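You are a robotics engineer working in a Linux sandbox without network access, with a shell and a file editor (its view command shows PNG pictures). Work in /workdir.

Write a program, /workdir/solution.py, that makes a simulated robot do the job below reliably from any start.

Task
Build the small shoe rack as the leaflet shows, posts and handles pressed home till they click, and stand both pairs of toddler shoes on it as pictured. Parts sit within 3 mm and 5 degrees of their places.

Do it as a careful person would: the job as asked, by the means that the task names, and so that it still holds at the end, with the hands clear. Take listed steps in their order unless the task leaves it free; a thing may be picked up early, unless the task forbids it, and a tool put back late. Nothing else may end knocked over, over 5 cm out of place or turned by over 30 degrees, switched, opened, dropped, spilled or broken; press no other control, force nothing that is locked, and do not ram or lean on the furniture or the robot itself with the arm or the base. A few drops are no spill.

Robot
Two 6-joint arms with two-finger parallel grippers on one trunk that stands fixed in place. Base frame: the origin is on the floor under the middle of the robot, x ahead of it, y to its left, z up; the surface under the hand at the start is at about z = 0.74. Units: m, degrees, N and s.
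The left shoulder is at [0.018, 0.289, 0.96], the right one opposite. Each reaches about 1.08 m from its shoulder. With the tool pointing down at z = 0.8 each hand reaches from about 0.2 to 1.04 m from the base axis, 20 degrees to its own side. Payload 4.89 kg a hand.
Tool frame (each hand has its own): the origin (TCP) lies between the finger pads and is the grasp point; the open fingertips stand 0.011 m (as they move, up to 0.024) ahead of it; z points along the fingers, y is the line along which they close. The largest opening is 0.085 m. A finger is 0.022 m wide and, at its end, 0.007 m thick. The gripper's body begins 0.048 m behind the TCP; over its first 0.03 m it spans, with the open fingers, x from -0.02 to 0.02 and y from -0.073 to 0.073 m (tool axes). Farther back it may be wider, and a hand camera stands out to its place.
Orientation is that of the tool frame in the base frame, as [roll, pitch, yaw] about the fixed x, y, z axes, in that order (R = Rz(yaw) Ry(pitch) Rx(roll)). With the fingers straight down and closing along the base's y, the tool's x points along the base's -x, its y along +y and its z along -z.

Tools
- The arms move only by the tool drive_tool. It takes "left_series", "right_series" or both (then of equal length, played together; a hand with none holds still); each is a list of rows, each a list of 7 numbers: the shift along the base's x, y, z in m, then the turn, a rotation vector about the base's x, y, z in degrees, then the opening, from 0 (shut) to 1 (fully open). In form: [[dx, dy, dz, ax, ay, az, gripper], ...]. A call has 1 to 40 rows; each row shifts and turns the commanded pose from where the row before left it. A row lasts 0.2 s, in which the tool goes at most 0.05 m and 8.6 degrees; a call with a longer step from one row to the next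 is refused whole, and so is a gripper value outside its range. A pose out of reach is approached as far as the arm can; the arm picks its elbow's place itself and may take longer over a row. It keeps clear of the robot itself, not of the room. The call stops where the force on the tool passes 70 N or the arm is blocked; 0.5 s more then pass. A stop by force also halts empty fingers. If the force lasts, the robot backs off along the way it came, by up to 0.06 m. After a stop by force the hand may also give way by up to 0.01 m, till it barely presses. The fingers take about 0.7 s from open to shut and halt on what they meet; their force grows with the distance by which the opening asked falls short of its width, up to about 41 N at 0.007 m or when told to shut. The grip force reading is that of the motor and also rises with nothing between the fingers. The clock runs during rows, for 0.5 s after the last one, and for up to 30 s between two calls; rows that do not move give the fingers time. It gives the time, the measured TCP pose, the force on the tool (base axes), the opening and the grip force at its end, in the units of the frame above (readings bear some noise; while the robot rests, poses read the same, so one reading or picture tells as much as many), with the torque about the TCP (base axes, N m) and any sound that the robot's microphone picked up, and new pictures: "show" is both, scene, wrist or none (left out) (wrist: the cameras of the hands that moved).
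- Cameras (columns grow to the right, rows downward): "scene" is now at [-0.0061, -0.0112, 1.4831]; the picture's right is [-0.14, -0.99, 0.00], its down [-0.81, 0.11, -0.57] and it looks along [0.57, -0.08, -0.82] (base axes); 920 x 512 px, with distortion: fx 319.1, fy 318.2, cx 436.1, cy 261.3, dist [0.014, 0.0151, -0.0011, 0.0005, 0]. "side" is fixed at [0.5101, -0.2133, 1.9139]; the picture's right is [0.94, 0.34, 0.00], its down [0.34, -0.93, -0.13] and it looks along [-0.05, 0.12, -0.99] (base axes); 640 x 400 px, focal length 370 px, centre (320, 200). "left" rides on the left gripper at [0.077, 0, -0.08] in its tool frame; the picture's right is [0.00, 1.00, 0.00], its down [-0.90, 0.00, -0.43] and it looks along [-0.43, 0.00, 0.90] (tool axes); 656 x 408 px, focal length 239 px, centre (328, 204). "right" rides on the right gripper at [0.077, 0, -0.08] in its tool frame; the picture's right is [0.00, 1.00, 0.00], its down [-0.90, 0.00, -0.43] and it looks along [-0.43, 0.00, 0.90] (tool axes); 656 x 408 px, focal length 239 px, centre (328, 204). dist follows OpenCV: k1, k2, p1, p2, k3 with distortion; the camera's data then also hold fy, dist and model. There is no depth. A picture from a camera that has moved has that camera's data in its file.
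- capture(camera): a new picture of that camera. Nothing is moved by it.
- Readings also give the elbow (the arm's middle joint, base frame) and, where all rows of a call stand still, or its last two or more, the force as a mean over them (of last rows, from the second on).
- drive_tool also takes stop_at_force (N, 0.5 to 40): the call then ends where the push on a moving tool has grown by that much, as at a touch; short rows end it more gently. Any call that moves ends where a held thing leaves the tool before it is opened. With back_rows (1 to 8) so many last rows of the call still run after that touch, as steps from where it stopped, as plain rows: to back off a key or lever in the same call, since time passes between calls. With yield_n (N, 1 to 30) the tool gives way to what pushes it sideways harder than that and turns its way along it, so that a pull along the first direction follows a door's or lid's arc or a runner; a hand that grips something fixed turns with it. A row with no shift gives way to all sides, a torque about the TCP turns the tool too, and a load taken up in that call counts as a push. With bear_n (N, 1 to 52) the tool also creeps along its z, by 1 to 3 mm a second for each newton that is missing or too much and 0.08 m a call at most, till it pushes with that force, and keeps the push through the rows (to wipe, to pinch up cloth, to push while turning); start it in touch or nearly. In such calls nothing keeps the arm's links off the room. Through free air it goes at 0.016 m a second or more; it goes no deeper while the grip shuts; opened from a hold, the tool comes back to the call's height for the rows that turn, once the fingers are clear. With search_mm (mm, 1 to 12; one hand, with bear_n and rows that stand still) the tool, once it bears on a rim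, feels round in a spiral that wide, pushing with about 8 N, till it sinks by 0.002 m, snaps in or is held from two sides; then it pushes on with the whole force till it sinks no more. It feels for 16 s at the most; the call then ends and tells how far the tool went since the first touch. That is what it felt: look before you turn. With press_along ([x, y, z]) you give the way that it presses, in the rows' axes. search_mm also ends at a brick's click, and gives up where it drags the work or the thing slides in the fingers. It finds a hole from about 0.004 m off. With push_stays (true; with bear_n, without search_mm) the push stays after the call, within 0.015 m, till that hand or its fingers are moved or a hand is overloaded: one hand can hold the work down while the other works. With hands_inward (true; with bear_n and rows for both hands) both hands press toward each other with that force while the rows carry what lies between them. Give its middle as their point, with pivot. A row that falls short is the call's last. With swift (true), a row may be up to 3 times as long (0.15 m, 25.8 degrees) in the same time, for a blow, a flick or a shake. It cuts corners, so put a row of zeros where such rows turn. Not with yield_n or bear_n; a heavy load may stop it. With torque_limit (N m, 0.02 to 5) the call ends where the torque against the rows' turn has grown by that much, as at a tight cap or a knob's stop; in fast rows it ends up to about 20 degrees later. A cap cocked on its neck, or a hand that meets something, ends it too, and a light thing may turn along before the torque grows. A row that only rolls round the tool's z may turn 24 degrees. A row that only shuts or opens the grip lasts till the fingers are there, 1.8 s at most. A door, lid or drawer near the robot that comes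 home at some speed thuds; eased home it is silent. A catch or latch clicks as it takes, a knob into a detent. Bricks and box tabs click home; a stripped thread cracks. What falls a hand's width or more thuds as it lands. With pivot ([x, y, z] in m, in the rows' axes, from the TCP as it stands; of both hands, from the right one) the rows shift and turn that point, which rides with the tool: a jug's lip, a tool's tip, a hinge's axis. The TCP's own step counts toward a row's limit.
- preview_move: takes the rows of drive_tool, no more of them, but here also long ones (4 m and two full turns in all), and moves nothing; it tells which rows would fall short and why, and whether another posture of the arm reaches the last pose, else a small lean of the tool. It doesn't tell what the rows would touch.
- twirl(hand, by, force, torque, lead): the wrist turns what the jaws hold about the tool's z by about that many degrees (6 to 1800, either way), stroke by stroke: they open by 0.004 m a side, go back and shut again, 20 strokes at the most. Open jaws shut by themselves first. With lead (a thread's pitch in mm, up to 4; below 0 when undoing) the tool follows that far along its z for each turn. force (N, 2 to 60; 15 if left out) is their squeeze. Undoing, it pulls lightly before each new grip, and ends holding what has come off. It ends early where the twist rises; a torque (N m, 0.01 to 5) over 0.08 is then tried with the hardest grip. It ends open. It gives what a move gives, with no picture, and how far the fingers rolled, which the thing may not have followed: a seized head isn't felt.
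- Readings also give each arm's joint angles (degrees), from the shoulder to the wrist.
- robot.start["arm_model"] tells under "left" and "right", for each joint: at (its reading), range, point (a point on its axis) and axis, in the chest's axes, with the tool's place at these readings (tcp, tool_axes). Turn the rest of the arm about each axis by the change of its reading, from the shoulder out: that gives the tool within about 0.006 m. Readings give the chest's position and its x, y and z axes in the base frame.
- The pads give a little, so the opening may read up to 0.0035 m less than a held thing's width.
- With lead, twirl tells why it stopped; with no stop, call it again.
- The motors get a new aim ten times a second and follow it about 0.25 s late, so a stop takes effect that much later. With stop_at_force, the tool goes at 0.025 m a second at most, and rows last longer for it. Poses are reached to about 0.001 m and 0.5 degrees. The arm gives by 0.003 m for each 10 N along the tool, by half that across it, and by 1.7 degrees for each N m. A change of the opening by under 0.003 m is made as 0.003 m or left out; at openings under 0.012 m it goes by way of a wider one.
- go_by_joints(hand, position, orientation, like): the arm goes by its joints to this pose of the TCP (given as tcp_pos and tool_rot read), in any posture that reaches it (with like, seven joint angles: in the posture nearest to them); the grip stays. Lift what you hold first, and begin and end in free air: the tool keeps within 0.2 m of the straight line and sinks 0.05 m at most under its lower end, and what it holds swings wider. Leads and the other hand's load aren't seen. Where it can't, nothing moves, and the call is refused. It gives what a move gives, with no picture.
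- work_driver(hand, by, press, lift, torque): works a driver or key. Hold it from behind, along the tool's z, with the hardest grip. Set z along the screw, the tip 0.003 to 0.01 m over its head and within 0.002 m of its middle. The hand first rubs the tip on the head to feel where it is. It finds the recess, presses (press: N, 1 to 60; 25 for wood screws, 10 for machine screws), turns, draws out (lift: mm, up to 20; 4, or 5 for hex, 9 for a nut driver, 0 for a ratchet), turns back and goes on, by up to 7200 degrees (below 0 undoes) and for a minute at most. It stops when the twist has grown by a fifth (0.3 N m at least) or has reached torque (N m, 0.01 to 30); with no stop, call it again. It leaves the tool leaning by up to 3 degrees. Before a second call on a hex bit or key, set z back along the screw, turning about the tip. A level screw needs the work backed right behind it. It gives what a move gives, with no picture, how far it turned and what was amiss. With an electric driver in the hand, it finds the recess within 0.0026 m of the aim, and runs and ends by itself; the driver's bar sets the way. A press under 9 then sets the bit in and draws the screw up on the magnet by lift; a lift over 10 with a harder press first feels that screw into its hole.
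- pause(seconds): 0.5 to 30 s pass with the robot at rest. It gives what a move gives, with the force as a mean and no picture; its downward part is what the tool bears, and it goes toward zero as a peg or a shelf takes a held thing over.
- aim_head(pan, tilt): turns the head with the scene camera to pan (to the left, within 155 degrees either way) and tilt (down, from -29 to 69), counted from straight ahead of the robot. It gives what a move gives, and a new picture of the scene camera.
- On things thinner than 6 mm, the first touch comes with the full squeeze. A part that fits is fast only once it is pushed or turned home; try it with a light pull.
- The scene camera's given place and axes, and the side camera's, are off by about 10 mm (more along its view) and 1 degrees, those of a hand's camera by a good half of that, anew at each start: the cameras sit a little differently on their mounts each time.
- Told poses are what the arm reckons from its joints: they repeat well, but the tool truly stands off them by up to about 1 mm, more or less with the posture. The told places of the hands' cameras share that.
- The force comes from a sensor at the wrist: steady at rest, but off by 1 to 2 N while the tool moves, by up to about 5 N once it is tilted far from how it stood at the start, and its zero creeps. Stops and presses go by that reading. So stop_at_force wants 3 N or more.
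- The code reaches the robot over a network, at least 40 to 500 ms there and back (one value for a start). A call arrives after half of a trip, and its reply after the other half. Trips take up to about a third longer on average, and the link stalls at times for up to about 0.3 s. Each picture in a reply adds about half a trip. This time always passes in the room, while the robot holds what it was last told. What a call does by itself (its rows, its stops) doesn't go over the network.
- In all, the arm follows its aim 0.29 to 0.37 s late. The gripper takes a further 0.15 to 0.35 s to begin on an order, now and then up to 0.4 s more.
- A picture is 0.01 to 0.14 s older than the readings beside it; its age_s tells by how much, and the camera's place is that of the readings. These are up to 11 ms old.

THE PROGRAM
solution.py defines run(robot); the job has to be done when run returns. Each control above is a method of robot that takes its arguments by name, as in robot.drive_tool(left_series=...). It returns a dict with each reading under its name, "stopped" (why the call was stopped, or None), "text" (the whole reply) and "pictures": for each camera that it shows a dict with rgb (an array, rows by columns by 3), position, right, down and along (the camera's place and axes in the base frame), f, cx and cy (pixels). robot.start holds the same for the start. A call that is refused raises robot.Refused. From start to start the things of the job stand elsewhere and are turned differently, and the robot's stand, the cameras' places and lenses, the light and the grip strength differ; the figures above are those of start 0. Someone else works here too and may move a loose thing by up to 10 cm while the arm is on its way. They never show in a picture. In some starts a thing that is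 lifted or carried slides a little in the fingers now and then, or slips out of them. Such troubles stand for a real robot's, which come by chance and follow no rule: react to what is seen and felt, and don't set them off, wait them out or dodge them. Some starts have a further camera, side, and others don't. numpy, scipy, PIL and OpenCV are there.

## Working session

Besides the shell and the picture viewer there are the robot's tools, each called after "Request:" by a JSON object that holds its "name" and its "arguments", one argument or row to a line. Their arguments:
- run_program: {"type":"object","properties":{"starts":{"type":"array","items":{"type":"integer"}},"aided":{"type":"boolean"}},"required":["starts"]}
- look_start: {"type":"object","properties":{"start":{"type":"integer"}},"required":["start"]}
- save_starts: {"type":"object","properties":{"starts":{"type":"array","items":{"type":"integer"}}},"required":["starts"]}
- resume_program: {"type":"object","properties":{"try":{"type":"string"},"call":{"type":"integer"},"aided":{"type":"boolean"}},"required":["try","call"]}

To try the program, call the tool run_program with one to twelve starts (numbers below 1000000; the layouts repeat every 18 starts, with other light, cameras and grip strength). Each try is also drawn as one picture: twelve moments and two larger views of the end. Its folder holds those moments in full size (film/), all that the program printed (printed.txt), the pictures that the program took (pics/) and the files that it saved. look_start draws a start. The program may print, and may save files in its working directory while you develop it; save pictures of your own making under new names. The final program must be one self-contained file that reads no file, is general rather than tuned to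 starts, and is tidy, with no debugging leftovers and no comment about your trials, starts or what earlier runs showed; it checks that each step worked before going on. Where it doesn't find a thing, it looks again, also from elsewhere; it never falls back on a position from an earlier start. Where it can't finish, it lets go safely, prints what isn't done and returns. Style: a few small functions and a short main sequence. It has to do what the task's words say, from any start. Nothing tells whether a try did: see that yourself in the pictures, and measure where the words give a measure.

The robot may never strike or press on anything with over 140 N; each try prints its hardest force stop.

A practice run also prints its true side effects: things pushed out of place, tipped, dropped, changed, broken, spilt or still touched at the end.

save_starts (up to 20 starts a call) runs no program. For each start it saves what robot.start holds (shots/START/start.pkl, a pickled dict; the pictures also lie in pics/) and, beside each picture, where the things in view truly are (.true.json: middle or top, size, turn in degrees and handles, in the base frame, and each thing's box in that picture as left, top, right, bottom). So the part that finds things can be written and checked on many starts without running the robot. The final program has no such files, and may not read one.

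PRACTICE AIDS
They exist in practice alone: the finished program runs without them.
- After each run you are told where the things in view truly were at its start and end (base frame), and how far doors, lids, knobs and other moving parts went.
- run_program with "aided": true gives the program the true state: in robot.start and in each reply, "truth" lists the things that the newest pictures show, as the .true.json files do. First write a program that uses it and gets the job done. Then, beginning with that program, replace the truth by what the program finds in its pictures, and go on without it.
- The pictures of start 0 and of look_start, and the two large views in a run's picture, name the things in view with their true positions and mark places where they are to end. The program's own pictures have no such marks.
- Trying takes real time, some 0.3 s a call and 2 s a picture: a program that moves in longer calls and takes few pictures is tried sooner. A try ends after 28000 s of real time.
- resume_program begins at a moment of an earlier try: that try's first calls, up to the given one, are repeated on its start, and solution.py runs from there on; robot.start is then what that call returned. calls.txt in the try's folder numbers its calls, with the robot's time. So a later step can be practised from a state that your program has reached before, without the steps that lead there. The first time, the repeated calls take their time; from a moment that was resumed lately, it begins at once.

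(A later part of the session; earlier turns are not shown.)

Request:
{"name": "run_program", "arguments": {
  "starts": [68,124,127,130,131,136,138,139,140,141,143]
}}

```text
start 68: the program ran to its end; ended at 710 s after 283 calls; force stops 0; side effects: none; picture: runs/034_start68/film.png
truly, at the start (base frame, m): bottom tier middle [0.635, 0.003, 0.767], turned -90.0 degrees; end rail middle [0.449, 0.117, 0.773], turned -90.0 degrees; end rail middle [0.448, 0.185, 0.773], turned -90.0 degrees; shelf rod middle [0.546, -0.248, 0.763], turned 0.0 degrees; shelf rod middle [0.547, -0.29, 0.763], turned 0.0 degrees; shelf rod middle [0.547, -0.332, 0.763], turned 0.0 degrees; shelf rod middle [0.547, -0.374, 0.763], turned 0.0 degrees; shelf rod middle [0.548, -0.416, 0.763], turned 0.0 degrees; left pink toddler shoe middle [0.633, 0.278, 0.783], turned 4.0 degrees; right pink toddler shoe middle [0.464, 0.462, 0.782], turned 74.0 degrees; left teal toddler shoe middle [0.6, 0.412, 0.783], turned 86.0 degrees; right teal toddler shoe middle [0.424, 0.294, 0.783], turned 134.0 degrees; rack post middle [0.408, 0.038, 0.812], turned -90.0 degrees; rack post middle [0.48, 0.038, 0.812], turned -90.0 degrees; rack post middle [0.409, -0.034, 0.812], turned -90.0 degrees; rack post middle [0.481, -0.034, 0.812], turned -90.0 degrees
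truly, at the end (base frame, m): bottom tier middle [0.635, 0.003, 0.767], turned -90.0 degrees; end rail middle [0.637, -0.162, 0.89], turned -90.0 degrees; end rail middle [0.634, 0.168, 0.89], turned 90.0 degrees; shelf rod middle [0.695, 0.004, 0.898], turned -90.0 degrees; shelf rod middle [0.665, 0.003, 0.898], turned -90.0 degrees; shelf rod middle [0.635, 0.004, 0.898], turned -90.0 degrees; shelf rod middle [0.605, 0.003, 0.898], turned -90.0 degrees; shelf rod middle [0.575, 0.003, 0.898], turned -90.0 degrees; left pink toddler shoe middle [0.636, 0.111, 0.937], turned -1.0 degrees; right pink toddler shoe middle [0.637, 0.045, 0.937], turned 1.0 degrees; left teal toddler shoe middle [0.638, -0.038, 0.937], turned -1.0 degrees; right teal toddler shoe middle [0.639, -0.104, 0.937], turned 1.0 degrees; rack post middle [0.574, 0.168, 0.824], turned -87.0 degrees; rack post middle [0.694, 0.169, 0.824], turned -85.0 degrees; rack post middle [0.576, -0.162, 0.824], turned -88.0 degrees; rack post middle [0.696, -0.161, 0.824], turned -88.0 degrees
right pink shoe: the right pink shoe is no longer where it was; looking again

start 124: the program ran to its end; ended at 1136 s after 373 calls; force stops 0; side effects: none; picture: runs/034_start124/film.png
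truly, at the start (base frame, m): bottom tier middle [0.685, 0.037, 0.767], turned -89.0 degrees; end rail middle [0.484, 0.162, 0.773], turned 90.0 degrees; end rail middle [0.498, 0.217, 0.773], turned -89.0 degrees; shelf rod middle [0.599, -0.216, 0.763], turned 1.0 degrees; shelf rod middle [0.599, -0.258, 0.763], turned 1.0 degrees; shelf rod middle [0.6, -0.3, 0.763], turned 1.0 degrees; shelf rod middle [0.6, -0.342, 0.763], turned 1.0 degrees; shelf rod middle [0.601, -0.384, 0.763], turned 1.0 degrees; left pink toddler shoe middle [0.682, 0.311, 0.783], turned 5.0 degrees; right pink toddler shoe middle [0.479, 0.461, 0.783], turned -110.0 degrees; left teal toddler shoe middle [0.665, 0.461, 0.783], turned -24.0 degrees; right teal toddler shoe middle [0.507, 0.31, 0.783], turned 8.0 degrees; rack post middle [0.459, 0.07, 0.812], turned -89.0 degrees; rack post middle [0.531, 0.071, 0.812], turned -89.0 degrees; rack post middle [0.46, -0.002, 0.812], turned -89.0 degrees; rack post middle [0.532, -0.001, 0.812], turned -89.0 degrees
truly, at the end (base frame, m): bottom tier middle [0.684, 0.015, 0.767], turned -88.0 degrees; end rail middle [0.691, -0.15, 0.89], turned -88.0 degrees; end rail middle [0.679, 0.18, 0.89], turned 92.0 degrees; shelf rod middle [0.745, 0.017, 0.898], turned -88.0 degrees; shelf rod middle [0.715, 0.017, 0.898], turned -88.0 degrees; shelf rod middle [0.685, 0.015, 0.898], turned -88.0 degrees; shelf rod middle [0.655, 0.015, 0.898], turned -88.0 degrees; shelf rod middle [0.625, 0.013, 0.898], turned -88.0 degrees; left pink toddler shoe middle [0.683, 0.122, 0.937], turned 0.0 degrees; right pink toddler shoe middle [0.686, 0.056, 0.937], turned 2.0 degrees; left teal toddler shoe middle [0.689, -0.026, 0.937], turned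 1.0 degrees; right teal toddler shoe middle [0.69, -0.093, 0.937], turned 3.0 degrees; rack post middle [0.619, 0.178, 0.824], turned -71.0 degrees; rack post middle [0.738, 0.182, 0.824], turned -86.0 degrees; rack post middle [0.63, -0.152, 0.824], turned -89.0 degrees; rack post middle [0.75, -0.148, 0.824], turned -105.0 degrees
end rail: the rack is no longer where it was; looking again
end rail: the end rail won't go in; looking again
rod: it slipped out; looking again

start 127: the program ran to its end; ended at 668 s after 267 calls; force stops 0; side effects: none; picture: runs/034_start127/film.png
truly, at the start (base frame, m): bottom tier middle [0.715, -0.055, 0.767], turned -92.0 degrees; end rail middle [0.503, 0.1, 0.773], turned -90.0 degrees; end rail middle [0.503, 0.168, 0.773], turned -90.0 degrees; shelf rod middle [0.598, -0.266, 0.763], turned 0.0 degrees; shelf rod middle [0.598, -0.308, 0.763], turned 0.0 degrees; shelf rod middle [0.598, -0.35, 0.763], turned 0.0 degrees; shelf rod middle [0.598, -0.392, 0.763], turned 0.0 degrees; shelf rod middle [0.598, -0.434, 0.763], turned 0.0 degrees; left pink toddler shoe middle [0.688, 0.26, 0.783], turned 4.0 degrees; right pink toddler shoe middle [0.466, 0.349, 0.783], turned 8.0 degrees; left teal toddler shoe middle [0.702, 0.445, 0.781], turned 13.0 degrees; right teal toddler shoe middle [0.513, 0.26, 0.783], turned 7.0 degrees; rack post middle [0.462, 0.021, 0.812], turned -90.0 degrees; rack post middle [0.534, 0.021, 0.812], turned -90.0 degrees; rack post middle [0.462, -0.051, 0.812], turned -90.0 degrees; rack post middle [0.534, -0.051, 0.812], turned -90.0 degrees
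truly, at the end (base frame, m): bottom tier middle [0.715, -0.055, 0.767], turned -92.0 degrees; end rail middle [0.711, -0.22, 0.89], turned -91.0 degrees; end rail middle [0.72, 0.11, 0.89], turned 88.0 degrees; shelf rod middle [0.776, -0.057, 0.898], turned 88.0 degrees; shelf rod middle [0.746, -0.057, 0.898], turned 89.0 degrees; shelf rod middle [0.715, -0.055, 0.898], turned 88.0 degrees; shelf rod middle [0.686, -0.055, 0.898], turned 89.0 degrees; shelf rod middle [0.656, -0.054, 0.898], turned 89.0 degrees; left pink toddler shoe middle [0.72, 0.052, 0.937], turned -2.0 degrees; right pink toddler shoe middle [0.719, -0.014, 0.937], turned -1.0 degrees; left teal toddler shoe middle [0.718, -0.095, 0.937], turned -1.0 degrees; right teal toddler shoe middle [0.715, -0.162, 0.937], turned -1.0 degrees; rack post middle [0.651, -0.218, 0.824], turned -85.0 degrees; rack post middle [0.78, 0.108, 0.824], turned -92.0 degrees; rack post middle [0.771, -0.221, 0.824], turned -89.0 degrees; rack post middle [0.66, 0.112, 0.824], turned -92.0 degrees

start 130: the program ran to its end; ended at 713 s after 280 calls; force stops 0; side effects: none; picture: runs/034_start130/film.png
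truly, at the start (base frame, m): bottom tier middle [0.588, 0.035, 0.767], turned -90.0 degrees; end rail middle [0.365, 0.156, 0.773], turned -76.0 degrees; end rail middle [0.418, 0.235, 0.773], turned -99.0 degrees; shelf rod middle [0.498, -0.216, 0.763], turned 0.0 degrees; shelf rod middle [0.498, -0.258, 0.763], turned 0.0 degrees; shelf rod middle [0.498, -0.3, 0.763], turned 0.0 degrees; shelf rod middle [0.498, -0.342, 0.763], turned 0.0 degrees; shelf rod middle [0.498, -0.384, 0.763], turned 0.0 degrees; left pink toddler shoe middle [0.588, 0.31, 0.783], turned 4.0 degrees; right pink toddler shoe middle [0.418, 0.463, 0.783], turned 131.0 degrees; left teal toddler shoe middle [0.617, 0.443, 0.783], turned -132.0 degrees; right teal toddler shoe middle [0.405, 0.317, 0.783], turned 174.0 degrees; rack post middle [0.362, 0.071, 0.812], turned -90.0 degrees; rack post middle [0.434, 0.071, 0.812], turned -90.0 degrees; rack post middle [0.362, -0.001, 0.812], turned -90.0 degrees; rack post middle [0.434, -0.001, 0.812], turned -90.0 degrees
truly, at the end (base frame, m): bottom tier middle [0.594, 0.035, 0.767], turned -88.0 degrees; end rail middle [0.601, -0.13, 0.89], turned -88.0 degrees; end rail middle [0.588, 0.2, 0.89], turned 92.0 degrees; shelf rod middle [0.654, 0.037, 0.898], turned -88.0 degrees; shelf rod middle [0.625, 0.035, 0.898], turned -88.0 degrees; shelf rod middle [0.595, 0.036, 0.898], turned -88.0 degrees; shelf rod middle [0.565, 0.034, 0.898], turned -88.0 degrees; shelf rod middle [0.535, 0.032, 0.898], turned -88.0 degrees; left pink toddler shoe middle [0.593, 0.142, 0.937], turned 1.0 degrees; right pink toddler shoe middle [0.596, 0.076, 0.937], turned 3.0 degrees; left teal toddler shoe middle [0.599, -0.006, 0.937],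 turned 2.0 degrees; right teal toddler shoe middle [0.6, -0.073, 0.937], turned 3.0 degrees; rack post middle [0.528, 0.197, 0.824], turned -87.0 degrees; rack post middle [0.648, 0.202, 0.824], turned -86.0 degrees; rack post middle [0.541, -0.133, 0.824], turned -89.0 degrees; rack post middle [0.661, -0.128, 0.824], turned -87.0 degrees

start 131: the program ran to its end; ended at 668 s after 267 calls; force stops 0; side effects: none; picture: runs/034_start131/film.png
truly, at the start (base frame, m): bottom tier middle [0.692, -0.009, 0.767], turned -91.0 degrees; end rail middle [0.469, 0.12, 0.773], turned -91.0 degrees; end rail middle [0.51, 0.177, 0.773], turned -91.0 degrees; shelf rod middle [0.598, -0.258, 0.763], turned -1.0 degrees; shelf rod middle [0.597, -0.3, 0.763], turned -1.0 degrees; shelf rod middle [0.596, -0.342, 0.763], turned -1.0 degrees; shelf rod middle [0.595, -0.384, 0.763], turned -1.0 degrees; shelf rod middle [0.595, -0.426, 0.763], turned -1.0 degrees; left pink toddler shoe middle [0.696, 0.266, 0.783], turned 3.0 degrees; right pink toddler shoe middle [0.494, 0.411, 0.783], turned -87.0 degrees; left teal toddler shoe middle [0.742, 0.418, 0.783], turned 22.0 degrees; right teal toddler shoe middle [0.521, 0.269, 0.783], turned 6.0 degrees; rack post middle [0.466, 0.031, 0.812], turned -91.0 degrees; rack post middle [0.538, 0.03, 0.812], turned -91.0 degrees; rack post middle [0.465, -0.041, 0.812], turned -91.0 degrees; rack post middle [0.537, -0.042, 0.812], turned -91.0 degrees
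truly, at the end (base frame, m): bottom tier middle [0.692, -0.009, 0.767], turned -91.0 degrees; end rail middle [0.69, -0.174, 0.89], turned -91.0 degrees; end rail middle [0.695, 0.156, 0.89], turned 89.0 degrees; shelf rod middle [0.753, -0.01, 0.898], turned 89.0 degrees; shelf rod middle [0.723, -0.009, 0.898], turned 89.0 degrees; shelf rod middle [0.693, -0.009, 0.898], turned 89.0 degrees; shelf rod middle [0.663, -0.007, 0.898], turned 89.0 degrees; shelf rod middle [0.632, -0.009, 0.898], turned 89.0 degrees; left pink toddler shoe middle [0.697, 0.098, 0.937], turned -2.0 degrees; right pink toddler shoe middle [0.696, 0.032, 0.937], turned -1.0 degrees; left teal toddler shoe middle [0.694, -0.051, 0.937], turned -2.0 degrees; right teal toddler shoe middle [0.693, -0.117, 0.937], turned 0.0 degrees; rack post middle [0.635, 0.157, 0.824], turned -90.0 degrees; rack post middle [0.755, 0.155, 0.824], turned -89.0 degrees; rack post middle [0.63, -0.173, 0.824], turned -93.0 degrees; rack post middle [0.75, -0.175, 0.824], turned -95.0 degrees

start 136: the program ran to its end; ended at 710 s after 277 calls; force stops 0; side effects: none; picture: runs/034_start136/film.png
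truly, at the start (base frame, m): bottom tier middle [0.638, -0.015, 0.767], turned -90.0 degrees; end rail middle [0.453, 0.1, 0.773], turned -90.0 degrees; end rail middle [0.472, 0.17, 0.773], turned -98.0 degrees; shelf rod middle [0.548, -0.266, 0.763], turned 0.0 degrees; shelf rod middle [0.548, -0.308, 0.763], turned 0.0 degrees; shelf rod middle [0.548, -0.35, 0.763], turned 0.0 degrees; shelf rod middle [0.548, -0.392, 0.763], turned 0.0 degrees; shelf rod middle [0.548, -0.434, 0.763], turned 0.0 degrees; left pink toddler shoe middle [0.638, 0.26, 0.783], turned 4.0 degrees; right pink toddler shoe middle [0.413, 0.42, 0.783], turned -37.0 degrees; left teal toddler shoe middle [0.641, 0.393, 0.783], turned -5.0 degrees; right teal toddler shoe middle [0.463, 0.26, 0.783], turned 7.0 degrees; rack post middle [0.412, 0.021, 0.812], turned -90.0 degrees; rack post middle [0.484, 0.021, 0.812], turned -90.0 degrees; rack post middle [0.412, -0.051, 0.812], turned -90.0 degrees; rack post middle [0.484, -0.051, 0.812], turned -90.0 degrees
truly, at the end (base frame, m): bottom tier middle [0.638, -0.015, 0.767], turned -90.0 degrees; end rail middle [0.638, -0.18, 0.89], turned -90.0 degrees; end rail middle [0.639, 0.15, 0.89], turned 90.0 degrees; shelf rod middle [0.699, -0.015, 0.898], turned -90.0 degrees; shelf rod middle [0.669, -0.015, 0.898], turned -90.0 degrees; shelf rod middle [0.639, -0.016, 0.898], turned -90.0 degrees; shelf rod middle [0.609, -0.017, 0.898], turned -90.0 degrees; shelf rod middle [0.579, -0.016, 0.898], turned -90.0 degrees; left pink toddler shoe middle [0.641, 0.093, 0.937], turned -1.0 degrees; right pink toddler shoe middle [0.642, 0.026, 0.937], turned 0.0 degrees; left teal toddler shoe middle [0.641, -0.056, 0.937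], turned -1.0 degrees; right teal toddler shoe middle [0.641, -0.123, 0.937], turned 0.0 degrees; rack post middle [0.578, 0.15, 0.824], turned -86.0 degrees; rack post middle [0.698, 0.15, 0.824], turned -91.0 degrees; rack post middle [0.578, -0.18, 0.824], turned -82.0 degrees; rack post middle [0.698, -0.18, 0.824], turned -93.0 degrees

start 138: the program ran to its end; ended at 876 s after 348 calls; force stops 0; side effects: none; picture: runs/034_start138/film.png
truly, at the start (base frame, m): bottom tier middle [0.641, 0.041, 0.767], turned -90.0 degrees; end rail middle [0.441, 0.132, 0.773], turned -72.0 degrees; end rail middle [0.456, 0.223, 0.773], turned -90.0 degrees; shelf rod middle [0.552, -0.211, 0.763], turned 0.0 degrees; shelf rod middle [0.552, -0.253, 0.763], turned 0.0 degrees; shelf rod middle [0.552, -0.295, 0.763], turned 0.0 degrees; shelf rod middle [0.552, -0.337, 0.763], turned 0.0 degrees; shelf rod middle [0.552, -0.379, 0.763], turned 0.0 degrees; left pink toddler shoe middle [0.641, 0.315, 0.783], turned 4.0 degrees; right pink toddler shoe middle [0.438, 0.496, 0.783], turned 68.0 degrees; left teal toddler shoe middle [0.634, 0.517, 0.779], turned 99.0 degrees; right teal toddler shoe middle [0.416, 0.33, 0.783], turned 179.0 degrees; rack post middle [0.415, 0.076, 0.812], turned -90.0 degrees; rack post middle [0.487, 0.076, 0.812], turned -90.0 degrees; rack post middle [0.415, 0.004, 0.812], turned -90.0 degrees; rack post middle [0.487, 0.004, 0.812], turned -90.0 degrees
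truly, at the end (base frame, m): bottom tier middle [0.642, 0.041, 0.767], turned -90.0 degrees; end rail middle [0.643, -0.124, 0.89], turned -90.0 degrees; end rail middle [0.642, 0.206, 0.89], turned 90.0 degrees; shelf rod middle [0.702, 0.04, 0.899], turned 90.0 degrees; shelf rod middle [0.672, 0.041, 0.898], turned -90.0 degrees; shelf rod middle [0.643, 0.04, 0.898], turned -90.0 degrees; shelf rod middle [0.612, 0.04, 0.898], turned 90.0 degrees; shelf rod middle [0.582, 0.04, 0.898], turned 90.0 degrees; left pink toddler shoe middle [0.644, 0.148, 0.937], turned -1.0 degrees; right pink toddler shoe middle [0.645, 0.081, 0.937], turned 0.0 degrees; left teal toddler shoe middle [0.645, -0.001, 0.937], turned 0.0 degrees; right teal toddler shoe middle [0.644, -0.068, 0.937], turned 0.0 degrees; rack post middle [0.582, 0.206, 0.824], turned -88.0 degrees; rack post middle [0.702, 0.206, 0.824], turned -86.0 degrees; rack post middle [0.582, -0.124, 0.824], turned -89.0 degrees; rack post middle [0.702, -0.124, 0.824], turned -91.0 degrees
rod: it slipped out; looking again
right pink shoe: it slipped out; looking again
right teal shoe: it slipped out; looking again

start 139: the program ran to its end; ended at 687 s after 287 calls; force stops 0; side effects: none; picture: runs/034_start139/film.png
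truly, at the start (base frame, m): bottom tier middle [0.543, -0.087, 0.767], turned -89.0 degrees; end rail middle [0.366, -0.006, 0.773], turned 94.0 degrees; end rail middle [0.357, 0.094, 0.773], turned -89.0 degrees; shelf rod middle [0.456, -0.339, 0.763], turned 1.0 degrees; shelf rod middle [0.456, -0.381, 0.763], turned 1.0 degrees; shelf rod middle [0.457, -0.423, 0.763], turned 1.0 degrees; shelf rod middle [0.457, -0.465, 0.763], turned 1.0 degrees; shelf rod middle [0.458, -0.507, 0.763], turned 1.0 degrees; left pink toddler shoe middle [0.424, 0.389, 0.778], turned -180.0 degrees; right pink toddler shoe middle [0.365, 0.287, 0.783], turned -5.0 degrees; left teal toddler shoe middle [0.516, 0.237, 0.783], turned 117.0 degrees; right teal toddler shoe middle [0.348, 0.18, 0.783], turned 161.0 degrees; rack post middle [0.317, -0.053, 0.812], turned -89.0 degrees; rack post middle [0.389, -0.052, 0.812], turned -89.0 degrees; rack post middle [0.318, -0.125, 0.812], turned -89.0 degrees; rack post middle [0.39, -0.124, 0.812], turned -89.0 degrees
truly, at the end (base frame, m): bottom tier middle [0.545, -0.087, 0.767], turned -89.0 degrees; end rail middle [0.548, -0.252, 0.89], turned -89.0 degrees; end rail middle [0.543, 0.078, 0.89], turned 91.0 degrees; shelf rod middle [0.605, -0.086, 0.898], turned -89.0 degrees; shelf rod middle [0.576, -0.087, 0.898], turned -89.0 degrees; shelf rod middle [0.546, -0.088, 0.898], turned -89.0 degrees; shelf rod middle [0.516, -0.089, 0.898], turned -89.0 degrees; shelf rod middle [0.486, -0.089, 0.898], turned -89.0 degrees; left pink toddler shoe middle [0.546, 0.02, 0.937], turned 0.0 degrees; right pink toddler shoe middle [0.547, -0.047, 0.937], turned 0.0 degrees; left teal toddler shoe middle [0.549, -0.128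, 0.937], turned 0.0 degrees; right teal toddler shoe middle [0.55, -0.195, 0.937], turned 1.0 degrees; rack post middle [0.482, 0.077, 0.824], turned -88.0 degrees; rack post middle [0.602, 0.079, 0.824], turned -86.0 degrees; rack post middle [0.488, -0.253, 0.824], turned -79.0 degrees; rack post middle [0.608, -0.251, 0.824], turned -89.0 degrees

start 140: the program ran to its end; ended at 1120 s after 424 calls; force stops 0; side effects: none; picture: runs/034_start140/film.png
truly, at the start (base frame, m): bottom tier middle [0.635, 0.003, 0.767], turned -90.0 degrees; end rail middle [0.449, 0.117, 0.773], turned -90.0 degrees; end rail middle [0.448, 0.185, 0.773], turned -90.0 degrees; shelf rod middle [0.546, -0.248, 0.763], turned 0.0 degrees; shelf rod middle [0.547, -0.29, 0.763], turned 0.0 degrees; shelf rod middle [0.547, -0.332, 0.763], turned 0.0 degrees; shelf rod middle [0.547, -0.374, 0.763], turned 0.0 degrees; shelf rod middle [0.548, -0.416, 0.763], turned 0.0 degrees; left pink toddler shoe middle [0.633, 0.278, 0.783], turned 4.0 degrees; right pink toddler shoe middle [0.464, 0.462, 0.782], turned 74.0 degrees; left teal toddler shoe middle [0.6, 0.412, 0.783], turned 86.0 degrees; right teal toddler shoe middle [0.424, 0.294, 0.783], turned 134.0 degrees; rack post middle [0.408, 0.038, 0.812], turned -90.0 degrees; rack post middle [0.48, 0.038, 0.812], turned -90.0 degrees; rack post middle [0.409, -0.034, 0.812], turned -90.0 degrees; rack post middle [0.481, -0.034, 0.812], turned -90.0 degrees
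truly, at the end (base frame, m): bottom tier middle [0.635, 0.003, 0.767], turned -90.0 degrees; end rail middle [0.637, -0.162, 0.89], turned -89.0 degrees; end rail middle [0.634, 0.167, 0.89], turned 90.0 degrees; shelf rod middle [0.695, 0.003, 0.898], turned -89.0 degrees; shelf rod middle [0.666, 0.003, 0.898], turned -89.0 degrees; shelf rod middle [0.636, 0.003, 0.898], turned -89.0 degrees; shelf rod middle [0.605, 0.002, 0.898], turned -90.0 degrees; shelf rod middle [0.575, 0.002, 0.898], turned -89.0 degrees; left pink toddler shoe middle [0.636, 0.111, 0.937], turned 1.0 degrees; right pink toddler shoe middle [0.638, 0.045, 0.937], turned 2.0 degrees; left teal toddler shoe middle [0.639, -0.039, 0.937], turned -1.0 degrees; right teal toddler shoe middle [0.639, -0.105, 0.937], turned 0.0 degrees; rack post middle [0.574, 0.167, 0.824], turned -79.0 degrees; rack post middle [0.694, 0.168, 0.824], turned -79.0 degrees; rack post middle [0.577, -0.163, 0.824], turned -90.0 degrees; rack post middle [0.697, -0.162, 0.824], turned -91.0 degrees
left pink shoe: the left pink shoe has moved; looking again
left pink shoe: the left pink shoe is not between the fingers; looking again
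left pink shoe: the left pink shoe is not between the fingers; looking again
left pink shoe: the left pink shoe is not between the fingers; looking again
left pink shoe: the left pink shoe is not between the fingers; looking again
left pink shoe: the left pink shoe is not between the fingers; looking again
left pink shoe: the left pink shoe is not between the fingers; looking again

start 141: the program ran to its end; ended at 874 s after 306 calls; force stops 0; side effects: none; picture: runs/034_start141/film.png
truly, at the start (base frame, m): bottom tier middle [0.739, 0.05, 0.767], turned -89.0 degrees; end rail middle [0.553, 0.163, 0.773], turned -89.0 degrees; end rail middle [0.552, 0.231, 0.773], turned -89.0 degrees; shelf rod middle [0.652, -0.202, 0.763], turned 1.0 degrees; shelf rod middle [0.653, -0.244, 0.763], turned 1.0 degrees; shelf rod middle [0.653, -0.286, 0.763], turned 1.0 degrees; shelf rod middle [0.654, -0.328, 0.763], turned 1.0 degrees; shelf rod middle [0.654, -0.37, 0.763], turned 1.0 degrees; left pink toddler shoe middle [0.736, 0.325, 0.783], turned 5.0 degrees; right pink toddler shoe middle [0.493, 0.48, 0.783], turned 35.0 degrees; left teal toddler shoe middle [0.771, 0.516, 0.78], turned 88.0 degrees; right teal toddler shoe middle [0.56, 0.324, 0.783], turned 8.0 degrees; rack post middle [0.513, 0.084, 0.812], turned -89.0 degrees; rack post middle [0.585, 0.085, 0.812], turned -89.0 degrees; rack post middle [0.513, 0.012, 0.812], turned -89.0 degrees; rack post middle [0.585, 0.013, 0.812], turned -89.0 degrees
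truly, at the end (base frame, m): bottom tier middle [0.746, 0.047, 0.767], turned -90.0 degrees; end rail middle [0.747, -0.118, 0.89], turned -90.0 degrees; end rail middle [0.746, 0.212, 0.89], turned 90.0 degrees; shelf rod middle [0.807, 0.048, 0.899], turned -90.0 degrees; shelf rod middle [0.777, 0.048, 0.898], turned -90.0 degrees; shelf rod middle [0.747, 0.048, 0.898], turned -90.0 degrees; shelf rod middle [0.717, 0.048, 0.898], turned -90.0 degrees; shelf rod middle [0.687, 0.048, 0.898], turned -90.0 degrees; left pink toddler shoe middle [0.748, 0.154, 0.937], turned 0.0 degrees; right pink toddler shoe middle [0.749, 0.088, 0.937], turned 0.0 degrees; left teal toddler shoe middle [0.748, 0.006, 0.937], turned -1.0 degrees; right teal toddler shoe middle [0.75, -0.06, 0.937], turned 1.0 degrees; rack post middle [0.685, 0.212, 0.824], turned -87.0 degrees; rack post middle [0.805, 0.212, 0.824], turned -101.0 degrees; rack post middle [0.687, -0.118, 0.824], turned -93.0 degrees; rack post middle [0.807, -0.118, 0.824], turned -92.0 degrees
post: it slipped out; looking again

start 143: the program ran to its end; ended at 656 s after 277 calls; force stops 0; side effects: none; picture: runs/034_start143/film.png
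truly, at the start (base frame, m): bottom tier middle [0.587, 0.098, 0.767], turned -91.0 degrees; end rail middle [0.323, 0.124, 0.773], turned -179.0 degrees; end rail middle [0.405, 0.284, 0.773], turned -91.0 degrees; shelf rod middle [0.493, -0.151, 0.763], turned -1.0 degrees; shelf rod middle [0.492, -0.193, 0.763], turned -1.0 degrees; shelf rod middle [0.491, -0.235, 0.763], turned -1.0 degrees; shelf rod middle [0.49, -0.277, 0.763], turned -1.0 degrees; shelf rod middle [0.49, -0.319, 0.763], turned -1.0 degrees; left pink toddler shoe middle [0.61, 0.378, 0.783], turned -5.0 degrees; right pink toddler shoe middle [0.422, 0.568, 0.78], turned 90.0 degrees; left teal toddler shoe middle [0.621, 0.489, 0.783], turned 143.0 degrees; right teal toddler shoe middle [0.417, 0.377, 0.783], turned 6.0 degrees; rack post middle [0.362, 0.138, 0.812], turned -91.0 degrees; rack post middle [0.434, 0.137, 0.812], turned -91.0 degrees; rack post middle [0.36, 0.066, 0.812], turned -91.0 degrees; rack post middle [0.432, 0.065, 0.812], turned -91.0 degrees
truly, at the end (base frame, m): bottom tier middle [0.588, 0.098, 0.767], turned -91.0 degrees; end rail middle [0.586, -0.067, 0.89], turned -91.0 degrees; end rail middle [0.591, 0.263, 0.89], turned 89.0 degrees; shelf rod middle [0.648, 0.096, 0.899], turned 89.0 degrees; shelf rod middle [0.619, 0.097, 0.898], turned 89.0 degrees; shelf rod middle [0.589, 0.097, 0.898], turned 89.0 degrees; shelf rod middle [0.559, 0.097, 0.898], turned 89.0 degrees; shelf rod middle [0.528, 0.099, 0.898], turned 89.0 degrees; left pink toddler shoe middle [0.593, 0.205, 0.937], turned -2.0 degrees; right pink toddler shoe middle [0.592, 0.139, 0.937], turned -1.0 degrees; left teal toddler shoe middle [0.591, 0.057, 0.937], turned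 -1.0 degrees; right teal toddler shoe middle [0.589, -0.01, 0.937], turned -1.0 degrees; rack post middle [0.531, 0.264, 0.824], turned -86.0 degrees; rack post middle [0.651, 0.262, 0.824], turned -86.0 degrees; rack post middle [0.526, -0.066, 0.824], turned -91.0 degrees; rack post middle [0.646, -0.068, 0.824], turned -90.0 degrees
```

```bash
cd /workdir && cat > /tmp/m34.py <<'E'
import numpy as np
D={68:((.635,.003),[(.637,-.162),(.634,.168)],[(.695,.004),(.665,.003),(.635,.004),(.605,.003),(.575,.003)],[(.636,.111,-1),(.637,.045,1),(.638,-.038,-1),(.639,-.104,1)],[(.574,.168),(.694,.169),(.576,-.162),(.696,-.161)]),
124:((.684,.015),[(.691,-.15),(.679,.18)],[(.745,.017),(.715,.017),(.685,.015),(.655,.015),(.625,.013)],[(.683,.122,0),(.686,.056,2),(.689,-.026,1),(.69,-.093,3)],[(.619,.178),(.738,.182),(.63,-.152),(.75,-.148)]),
127:((.715,-.055),[(.711,-.22),(.72,.11)],[(.776,-.057),(.746,-.057),(.715,-.055),(.686,-.055),(.656,-.054)],[(.72,.052,-2),(.719,-.014,-1),(.718,-.095,-1),(.715,-.162,-1)],[(.66,.112),(.78,.108),(.651,-.218),(.771,-.221)]),
130:((.594,.035),[(.601,-.13),(.588,.2)],[(.654,.037),(.625,.035),(.595,.036),(.565,.034),(.535,.032)],[(.593,.142,1),(.596,.076,3),(.599,-.006,2),(.6,-.073,3)],[(.528,.197),(.648,.202),(.541,-.133),(.661,-.128)]),
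131:((.692,-.009),[(.69,-.174),(.695,.156)],[(.753,-.01),(.723,-.009),(.693,-.009),(.663,-.007),(.632,-.009)],[(.697,.098,-2),(.696,.032,-1),(.694,-.051,-2),(.693,-.117,0)],[(.635,.157),(.755,.155),(.63,-.173),(.75,-.175)]),
136:((.638,-.015),[(.638,-.18),(.639,.15)],[(.699,-.015),(.669,-.015),(.639,-.016),(.609,-.017),(.579,-.016)],[(.641,.093,-1),(.642,.026,0),(.641,-.056,-1),(.641,-.123,0)],[(.578,.15),(.698,.15),(.578,-.18),(.698,-.18)]),
138:((.642,.041),[(.643,-.124),(.642,.206)],[(.702,.04),(.672,.041),(.643,.04),(.612,.04),(.582,.04)],[(.644,.148,-1),(.645,.081,0),(.645,-.001,0),(.644,-.068,0)],[(.582,.206),(.702,.206),(.582,-.124),(.702,-.124)]),
139:((.545,-.087),[(.548,-.252),(.543,.078)],[(.605,-.086),(.576,-.087),(.546,-.088),(.516,-.089),(.486,-.089)],[(.546,.02,0),(.547,-.047,0),(.549,-.128,0),(.55,-.195,1)],[(.482,.077),(.602,.079),(.488,-.253),(.608,-.251)]),
140:((.635,.003),[(.637,-.162),(.634,.167)],[(.695,.003),(.666,.003),(.636,.003),(.605,.002),(.575,.002)],[(.636,.111,1),(.638,.045,2),(.639,-.039,-1),(.639,-.105,0)],[(.574,.167),(.694,.168),(.577,-.163),(.697,-.162)]),
141:((.746,.047),[(.747,-.118),(.746,.212)],[(.807,.048),(.777,.048),(.747,.048),(.717,.048),(.687,.048)],[(.748,.154,0),(.749,.088,0),(.748,.006,-1),(.75,-.06,1)],[(.685,.212),(.805,.212),(.687,-.118),(.807,-.118)]),
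143:((.588,.098),[(.586,-.067),(.591,.263)],[(.648,.096),(.619,.097),(.589,.097),(.559,.097),(.528,.099)],[(.593,.205,-2),(.592,.139,-1),(.591,.057,-1),(.589,-.01,-1)],[(.531,.264),(.651,.262),(.526,-.066),(.646,-.068)])}
for s,(t,rails,rods,shoes,posts) in D.items():
    P=np.array(posts); c=P.mean(0); d=P[:2].mean(0)-P[2:].mean(0); a=np.arctan2(-d[0],d[1])
    R=np.array([[np.cos(a),np.sin(a)],[-np.sin(a),np.cos(a)]]); f=lambda q:(np.array(q)[:,:2]-c)@R.T*1000
    e=lambda q,T:np.linalg.norm(f(q)-np.array(T),axis=1).max().round(1)
    print(s,'yaw',np.degrees(a).round(1),'posts',e(posts,[(-60,165),(60,165),(-60,-165),(60,-165)]),'rails',e(rails,[(0,-165),(0,165)]),'rods',e(rods,[(x,0) for x in (60,30,0,-30,-60)]),'shoes',e(shoes,[(2.5,y) for y in (108,41,-41,-108)]),'shoe deg',np.abs(np.array(shoes)[:,2]-np.degrees(a)).max().round(1))
E
python /tmp/m34.py; ls runs/034_start140 runs/034_start140/film; ls runs/034_start140/pics | wc -l; for s in 68 124 127 130 131 136 138 139 140 141 143; do echo -n "$s snaps: "; grep -ci "snap" runs/034_start$s/calls.txt; done; head -c 600 runs/034_start140/calls.txt; cmp solution.py /tmp/clean_034.py
```

```text
68 yaw 0.3 posts 0.1 rails 1.1 rods 0.7 shoes 1.0 shoe deg 1.3
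124 yaw 2.0 posts 0.5 rails 1.0 rods 1.3 shoes 1.0 shoe deg 2.0
127 yaw -1.6 posts 0.6 rails 0.3 rods 1.5 shoes 1.5 shoe deg 0.6
130 yaw 2.3 posts 0.3 rails 0.6 rods 1.6 shoes 1.3 shoe deg 1.3
131 yaw -0.9 posts 0.1 rails 0.0 rods 1.6 shoes 1.0 shoe deg 1.1
136 yaw -0.0 posts 0.0 rails 1.0 rods 2.2 shoes 1.5 shoe deg 1.0
138 yaw -0.0 posts 0.0 rails 1.0 rods 1.4 shoes 1.1 shoe deg 1.0
139 yaw 1.0 posts 0.1 rails 1.0 rods 1.8 shoes 1.1 shoe deg 1.0
140 yaw 0.5 posts 0.1 rails 0.5 rods 0.7 shoes 1.5 shoe deg 1.5
141 yaw 0.3 posts 0.4 rails 1.0 rods 1.7 shoes 1.3 shoe deg 1.3
143 yaw -0.9 posts 0.1 rails 0.0 rods 1.5 shoes 1.0 shoe deg 1.1
runs/034_start140:
calls.txt
film
film.png
pics
printed.txt
solution.py

runs/034_start140/film:
00_0s.png
01_29s.png
02_70s.png
03_126s.png
04_184s.png
05_234s.png
06_343s.png
07_436s.png
08_614s.png
09_776s.png
10_1023s.png
11_1120s.png
282
68 snaps: 0
124 snaps: 0
127 snaps: 0
130 snaps: 0
131 snaps: 0
136 snaps: 0
138 snaps: 0
139 snaps: 0
140 snaps: 0
141 snaps: 0
143 snaps: 0
1 3.6 s drive_tool
2 5.4 s drive_tool
3 5.6 s capture
4 9.1 s drive_tool
5 9.2 s capture
6 14.0 s drive_tool
7 14.2 s capture
8 18.9 s drive_tool
9 19.1 s capture
10 23.9 s drive_tool
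11 24.0 s capture
12 29.0 s drive_tool
13 33.8 s drive_tool
14 34.0 s capture
15 38.8 s drive_tool
16 39.0 s capture
17 43.8 s drive_tool
18 44.0 s capture
19 48.8 s drive_tool
20 49.0 s capture
21 53.7 s drive_tool
22 53.9 s capture
23 56.5 s drive_tool
24 56.6 s capture
25 59.6 s drive_tool
26 59.8 s capture
27 63.1 s drive_tool
28 67.0 s drive_tool
29 67.1 s capture
30 69.7 s drive_tool
31 70.1 s capture
32 72
```

View /workdir/runs/034_start140/film.png

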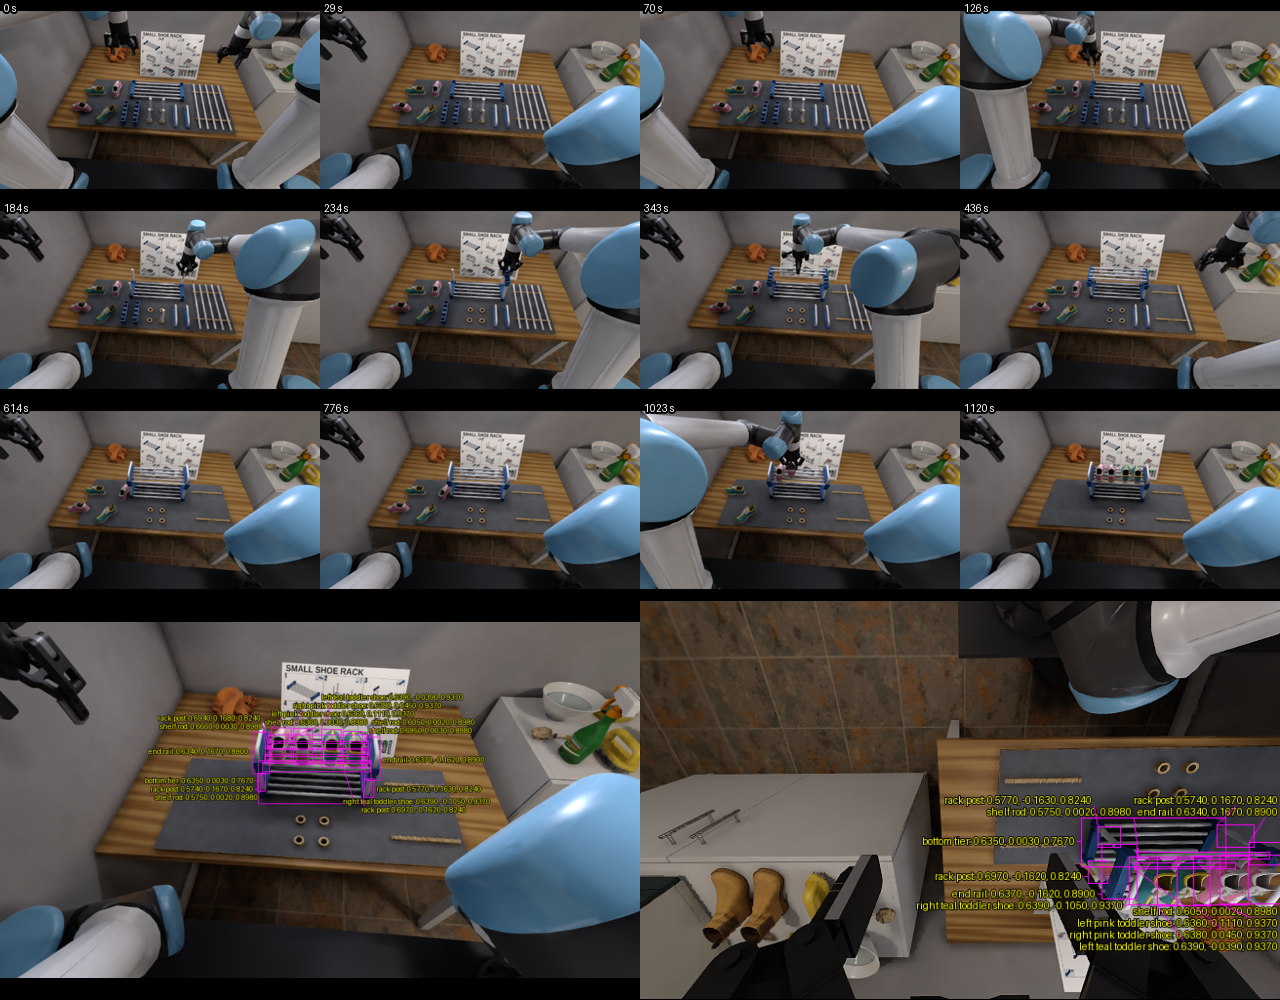

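View /workdir/runs/034_start124/film.png

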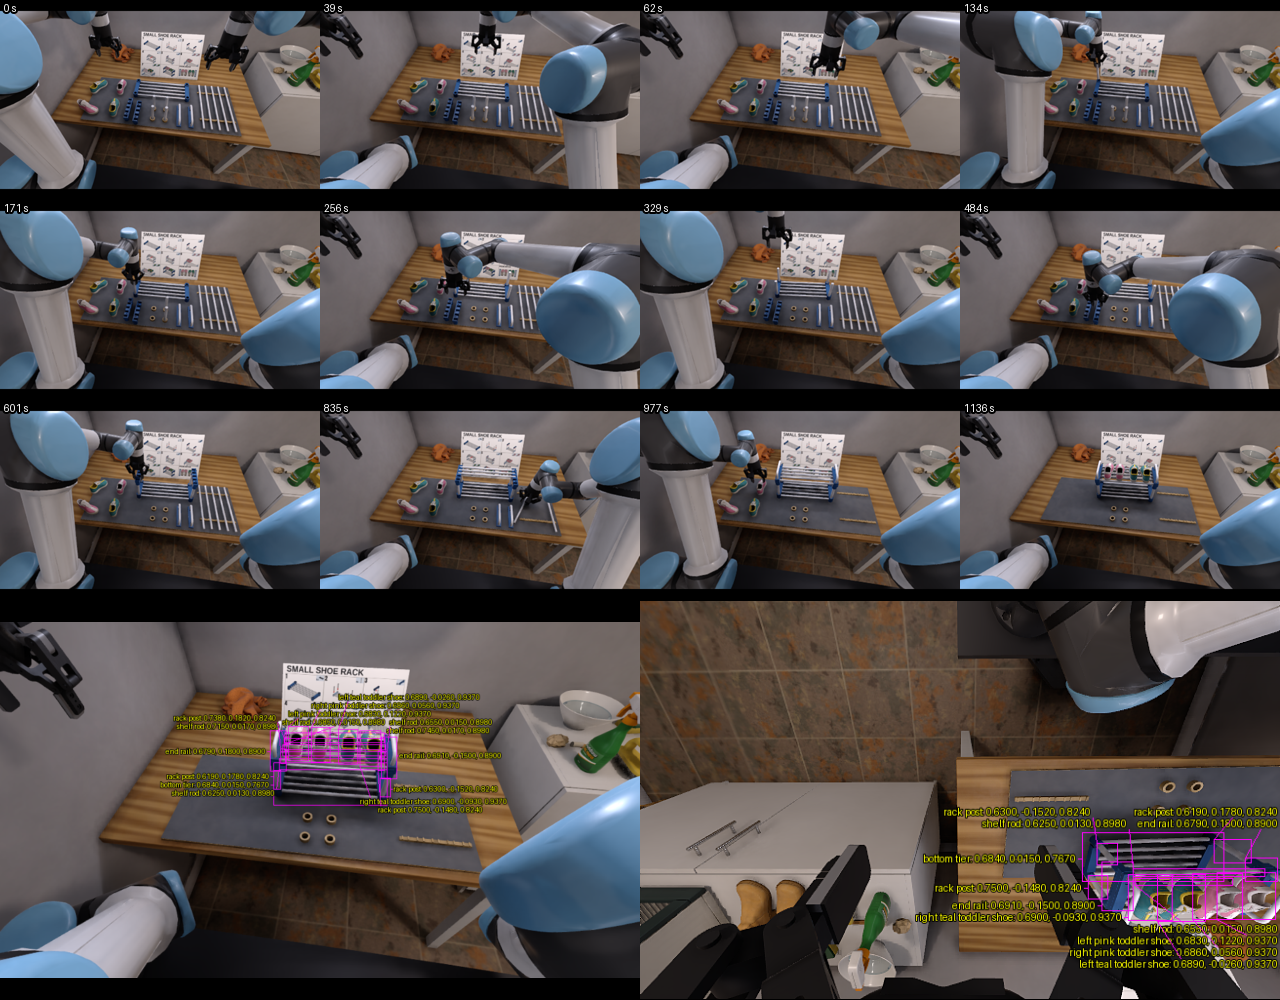

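```bash
cd /workdir && python - <<'E'
import glob,cv2,numpy as np
S=[68,124,127,130,131,136,138,139,140,141,143]
ims=[]
for s in S:
    f=sorted(glob.glob(f'runs/034_start{s}/film/*.png'))[-1]; im=cv2.imread(f)
    h=cv2.cvtColor(im,cv2.COLOR_BGR2HSV); H,W=im.shape[:2]
    m=((h[...,0]>100)&(h[...,0]<118)&(h[...,1]>150)&(h[...,2]>40)&(h[...,2]<170)); m[:,:int(W*.3)]=0; m[:,int(W*.68):]=0; m[int(H*.7):]=0
    y,x=np.nonzero(m); cx,cy=int((np.percentile(x,3)+np.percentile(x,97))/2),int(np.median(y))-10
    c=cv2.resize(im[max(cy-85,0):cy+85,cx-130:cx+130],(468,306),interpolation=cv2.INTER_CUBIC)
    c=np.clip(c*1.3,0,255).astype(np.uint8); cv2.putText(c,str(s),(5,22),0,.8,(0,255,255),2); ims.append(c)
ims.append(np.zeros_like(ims[0]))
cv2.imwrite('/tmp/ends34.png',np.vstack([np.hstack(ims[i:i+3]) for i in range(0,12,3)]))
E
cat runs/034_start1{24,38,40,41}/printed.txt | cut -c1-200 | head -30; grep -n -i -E "start [0-9]|trial|debug|TODO\b|open\(|pickle|truth" solution.py | grep -v "bench.todo\|self.todo" | head
```

```text
end rail: the rack is no longer where it was; looking again
end rail: the end rail won't go in; looking again
rod: it slipped out; looking again
rod: it slipped out; looking again
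right pink shoe: it slipped out; looking again
right teal shoe: it slipped out; looking again
left pink shoe: the left pink shoe has moved; looking again
left pink shoe: the left pink shoe is not between the fingers; looking again
left pink shoe: the left pink shoe is not between the fingers; looking again
left pink shoe: the left pink shoe is not between the fingers; looking again
left pink shoe: the left pink shoe is not between the fingers; looking again
left pink shoe: the left pink shoe is not between the fingers; looking again
left pink shoe: the left pink shoe is not between the fingers; looking again
post: it slipped out; looking again
```

View /tmp/ends34.png

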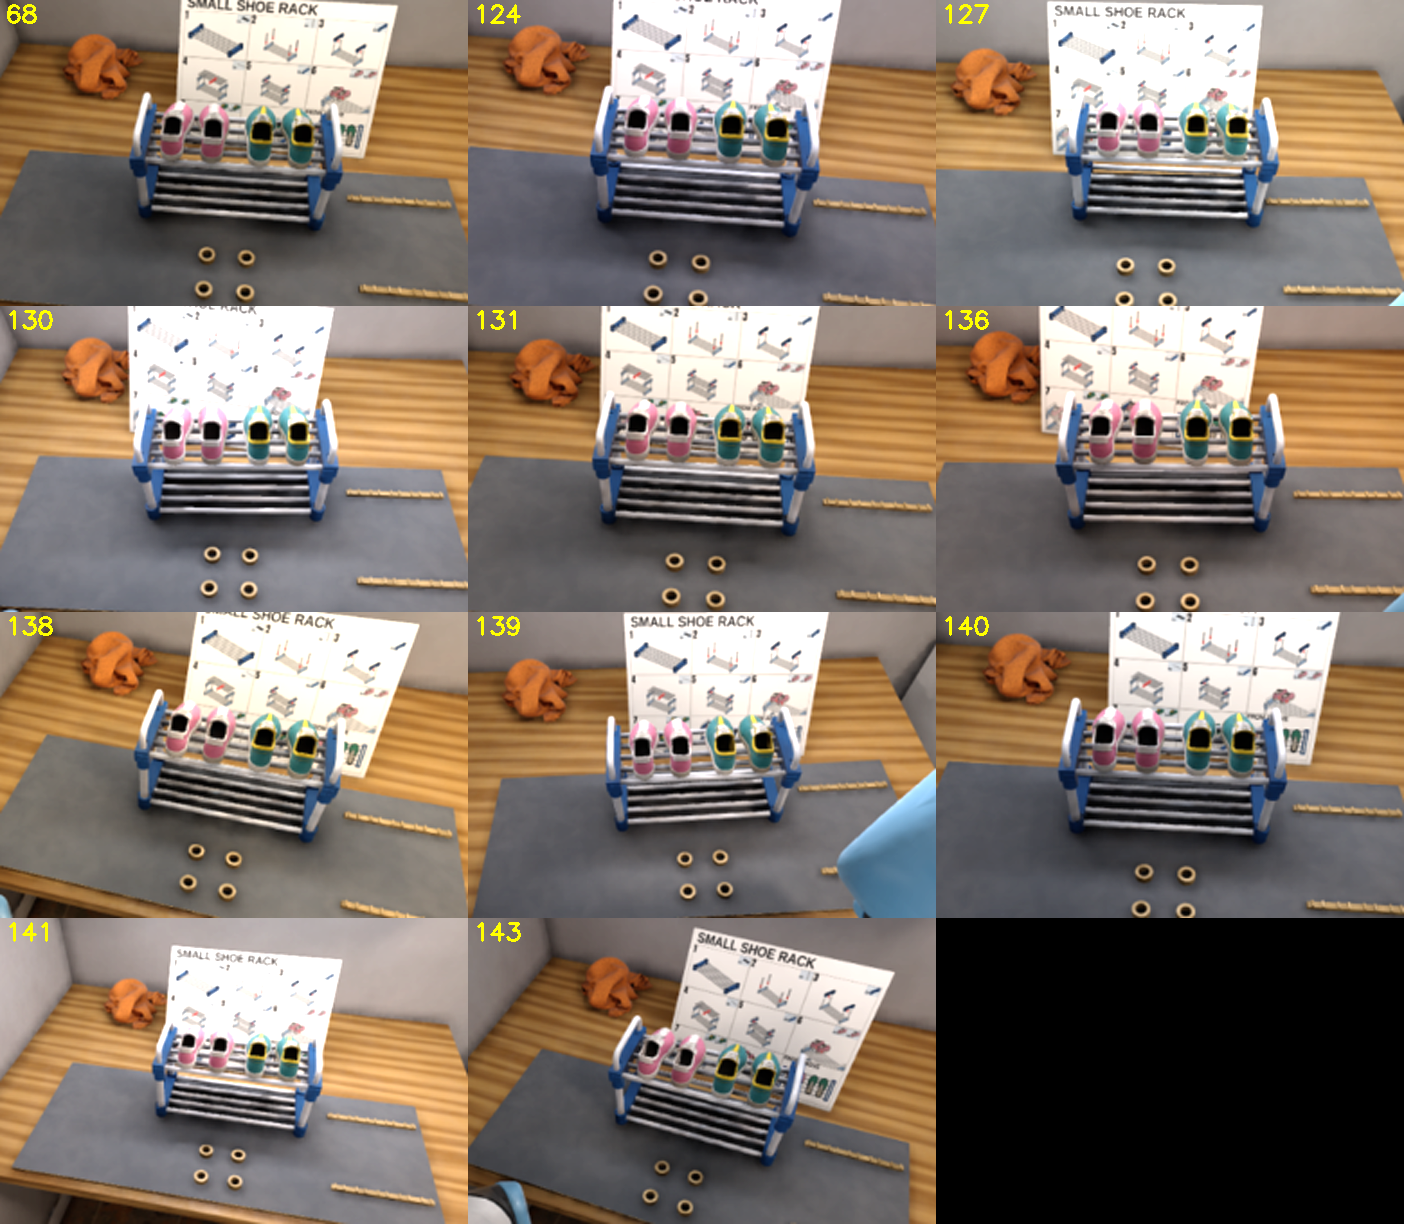

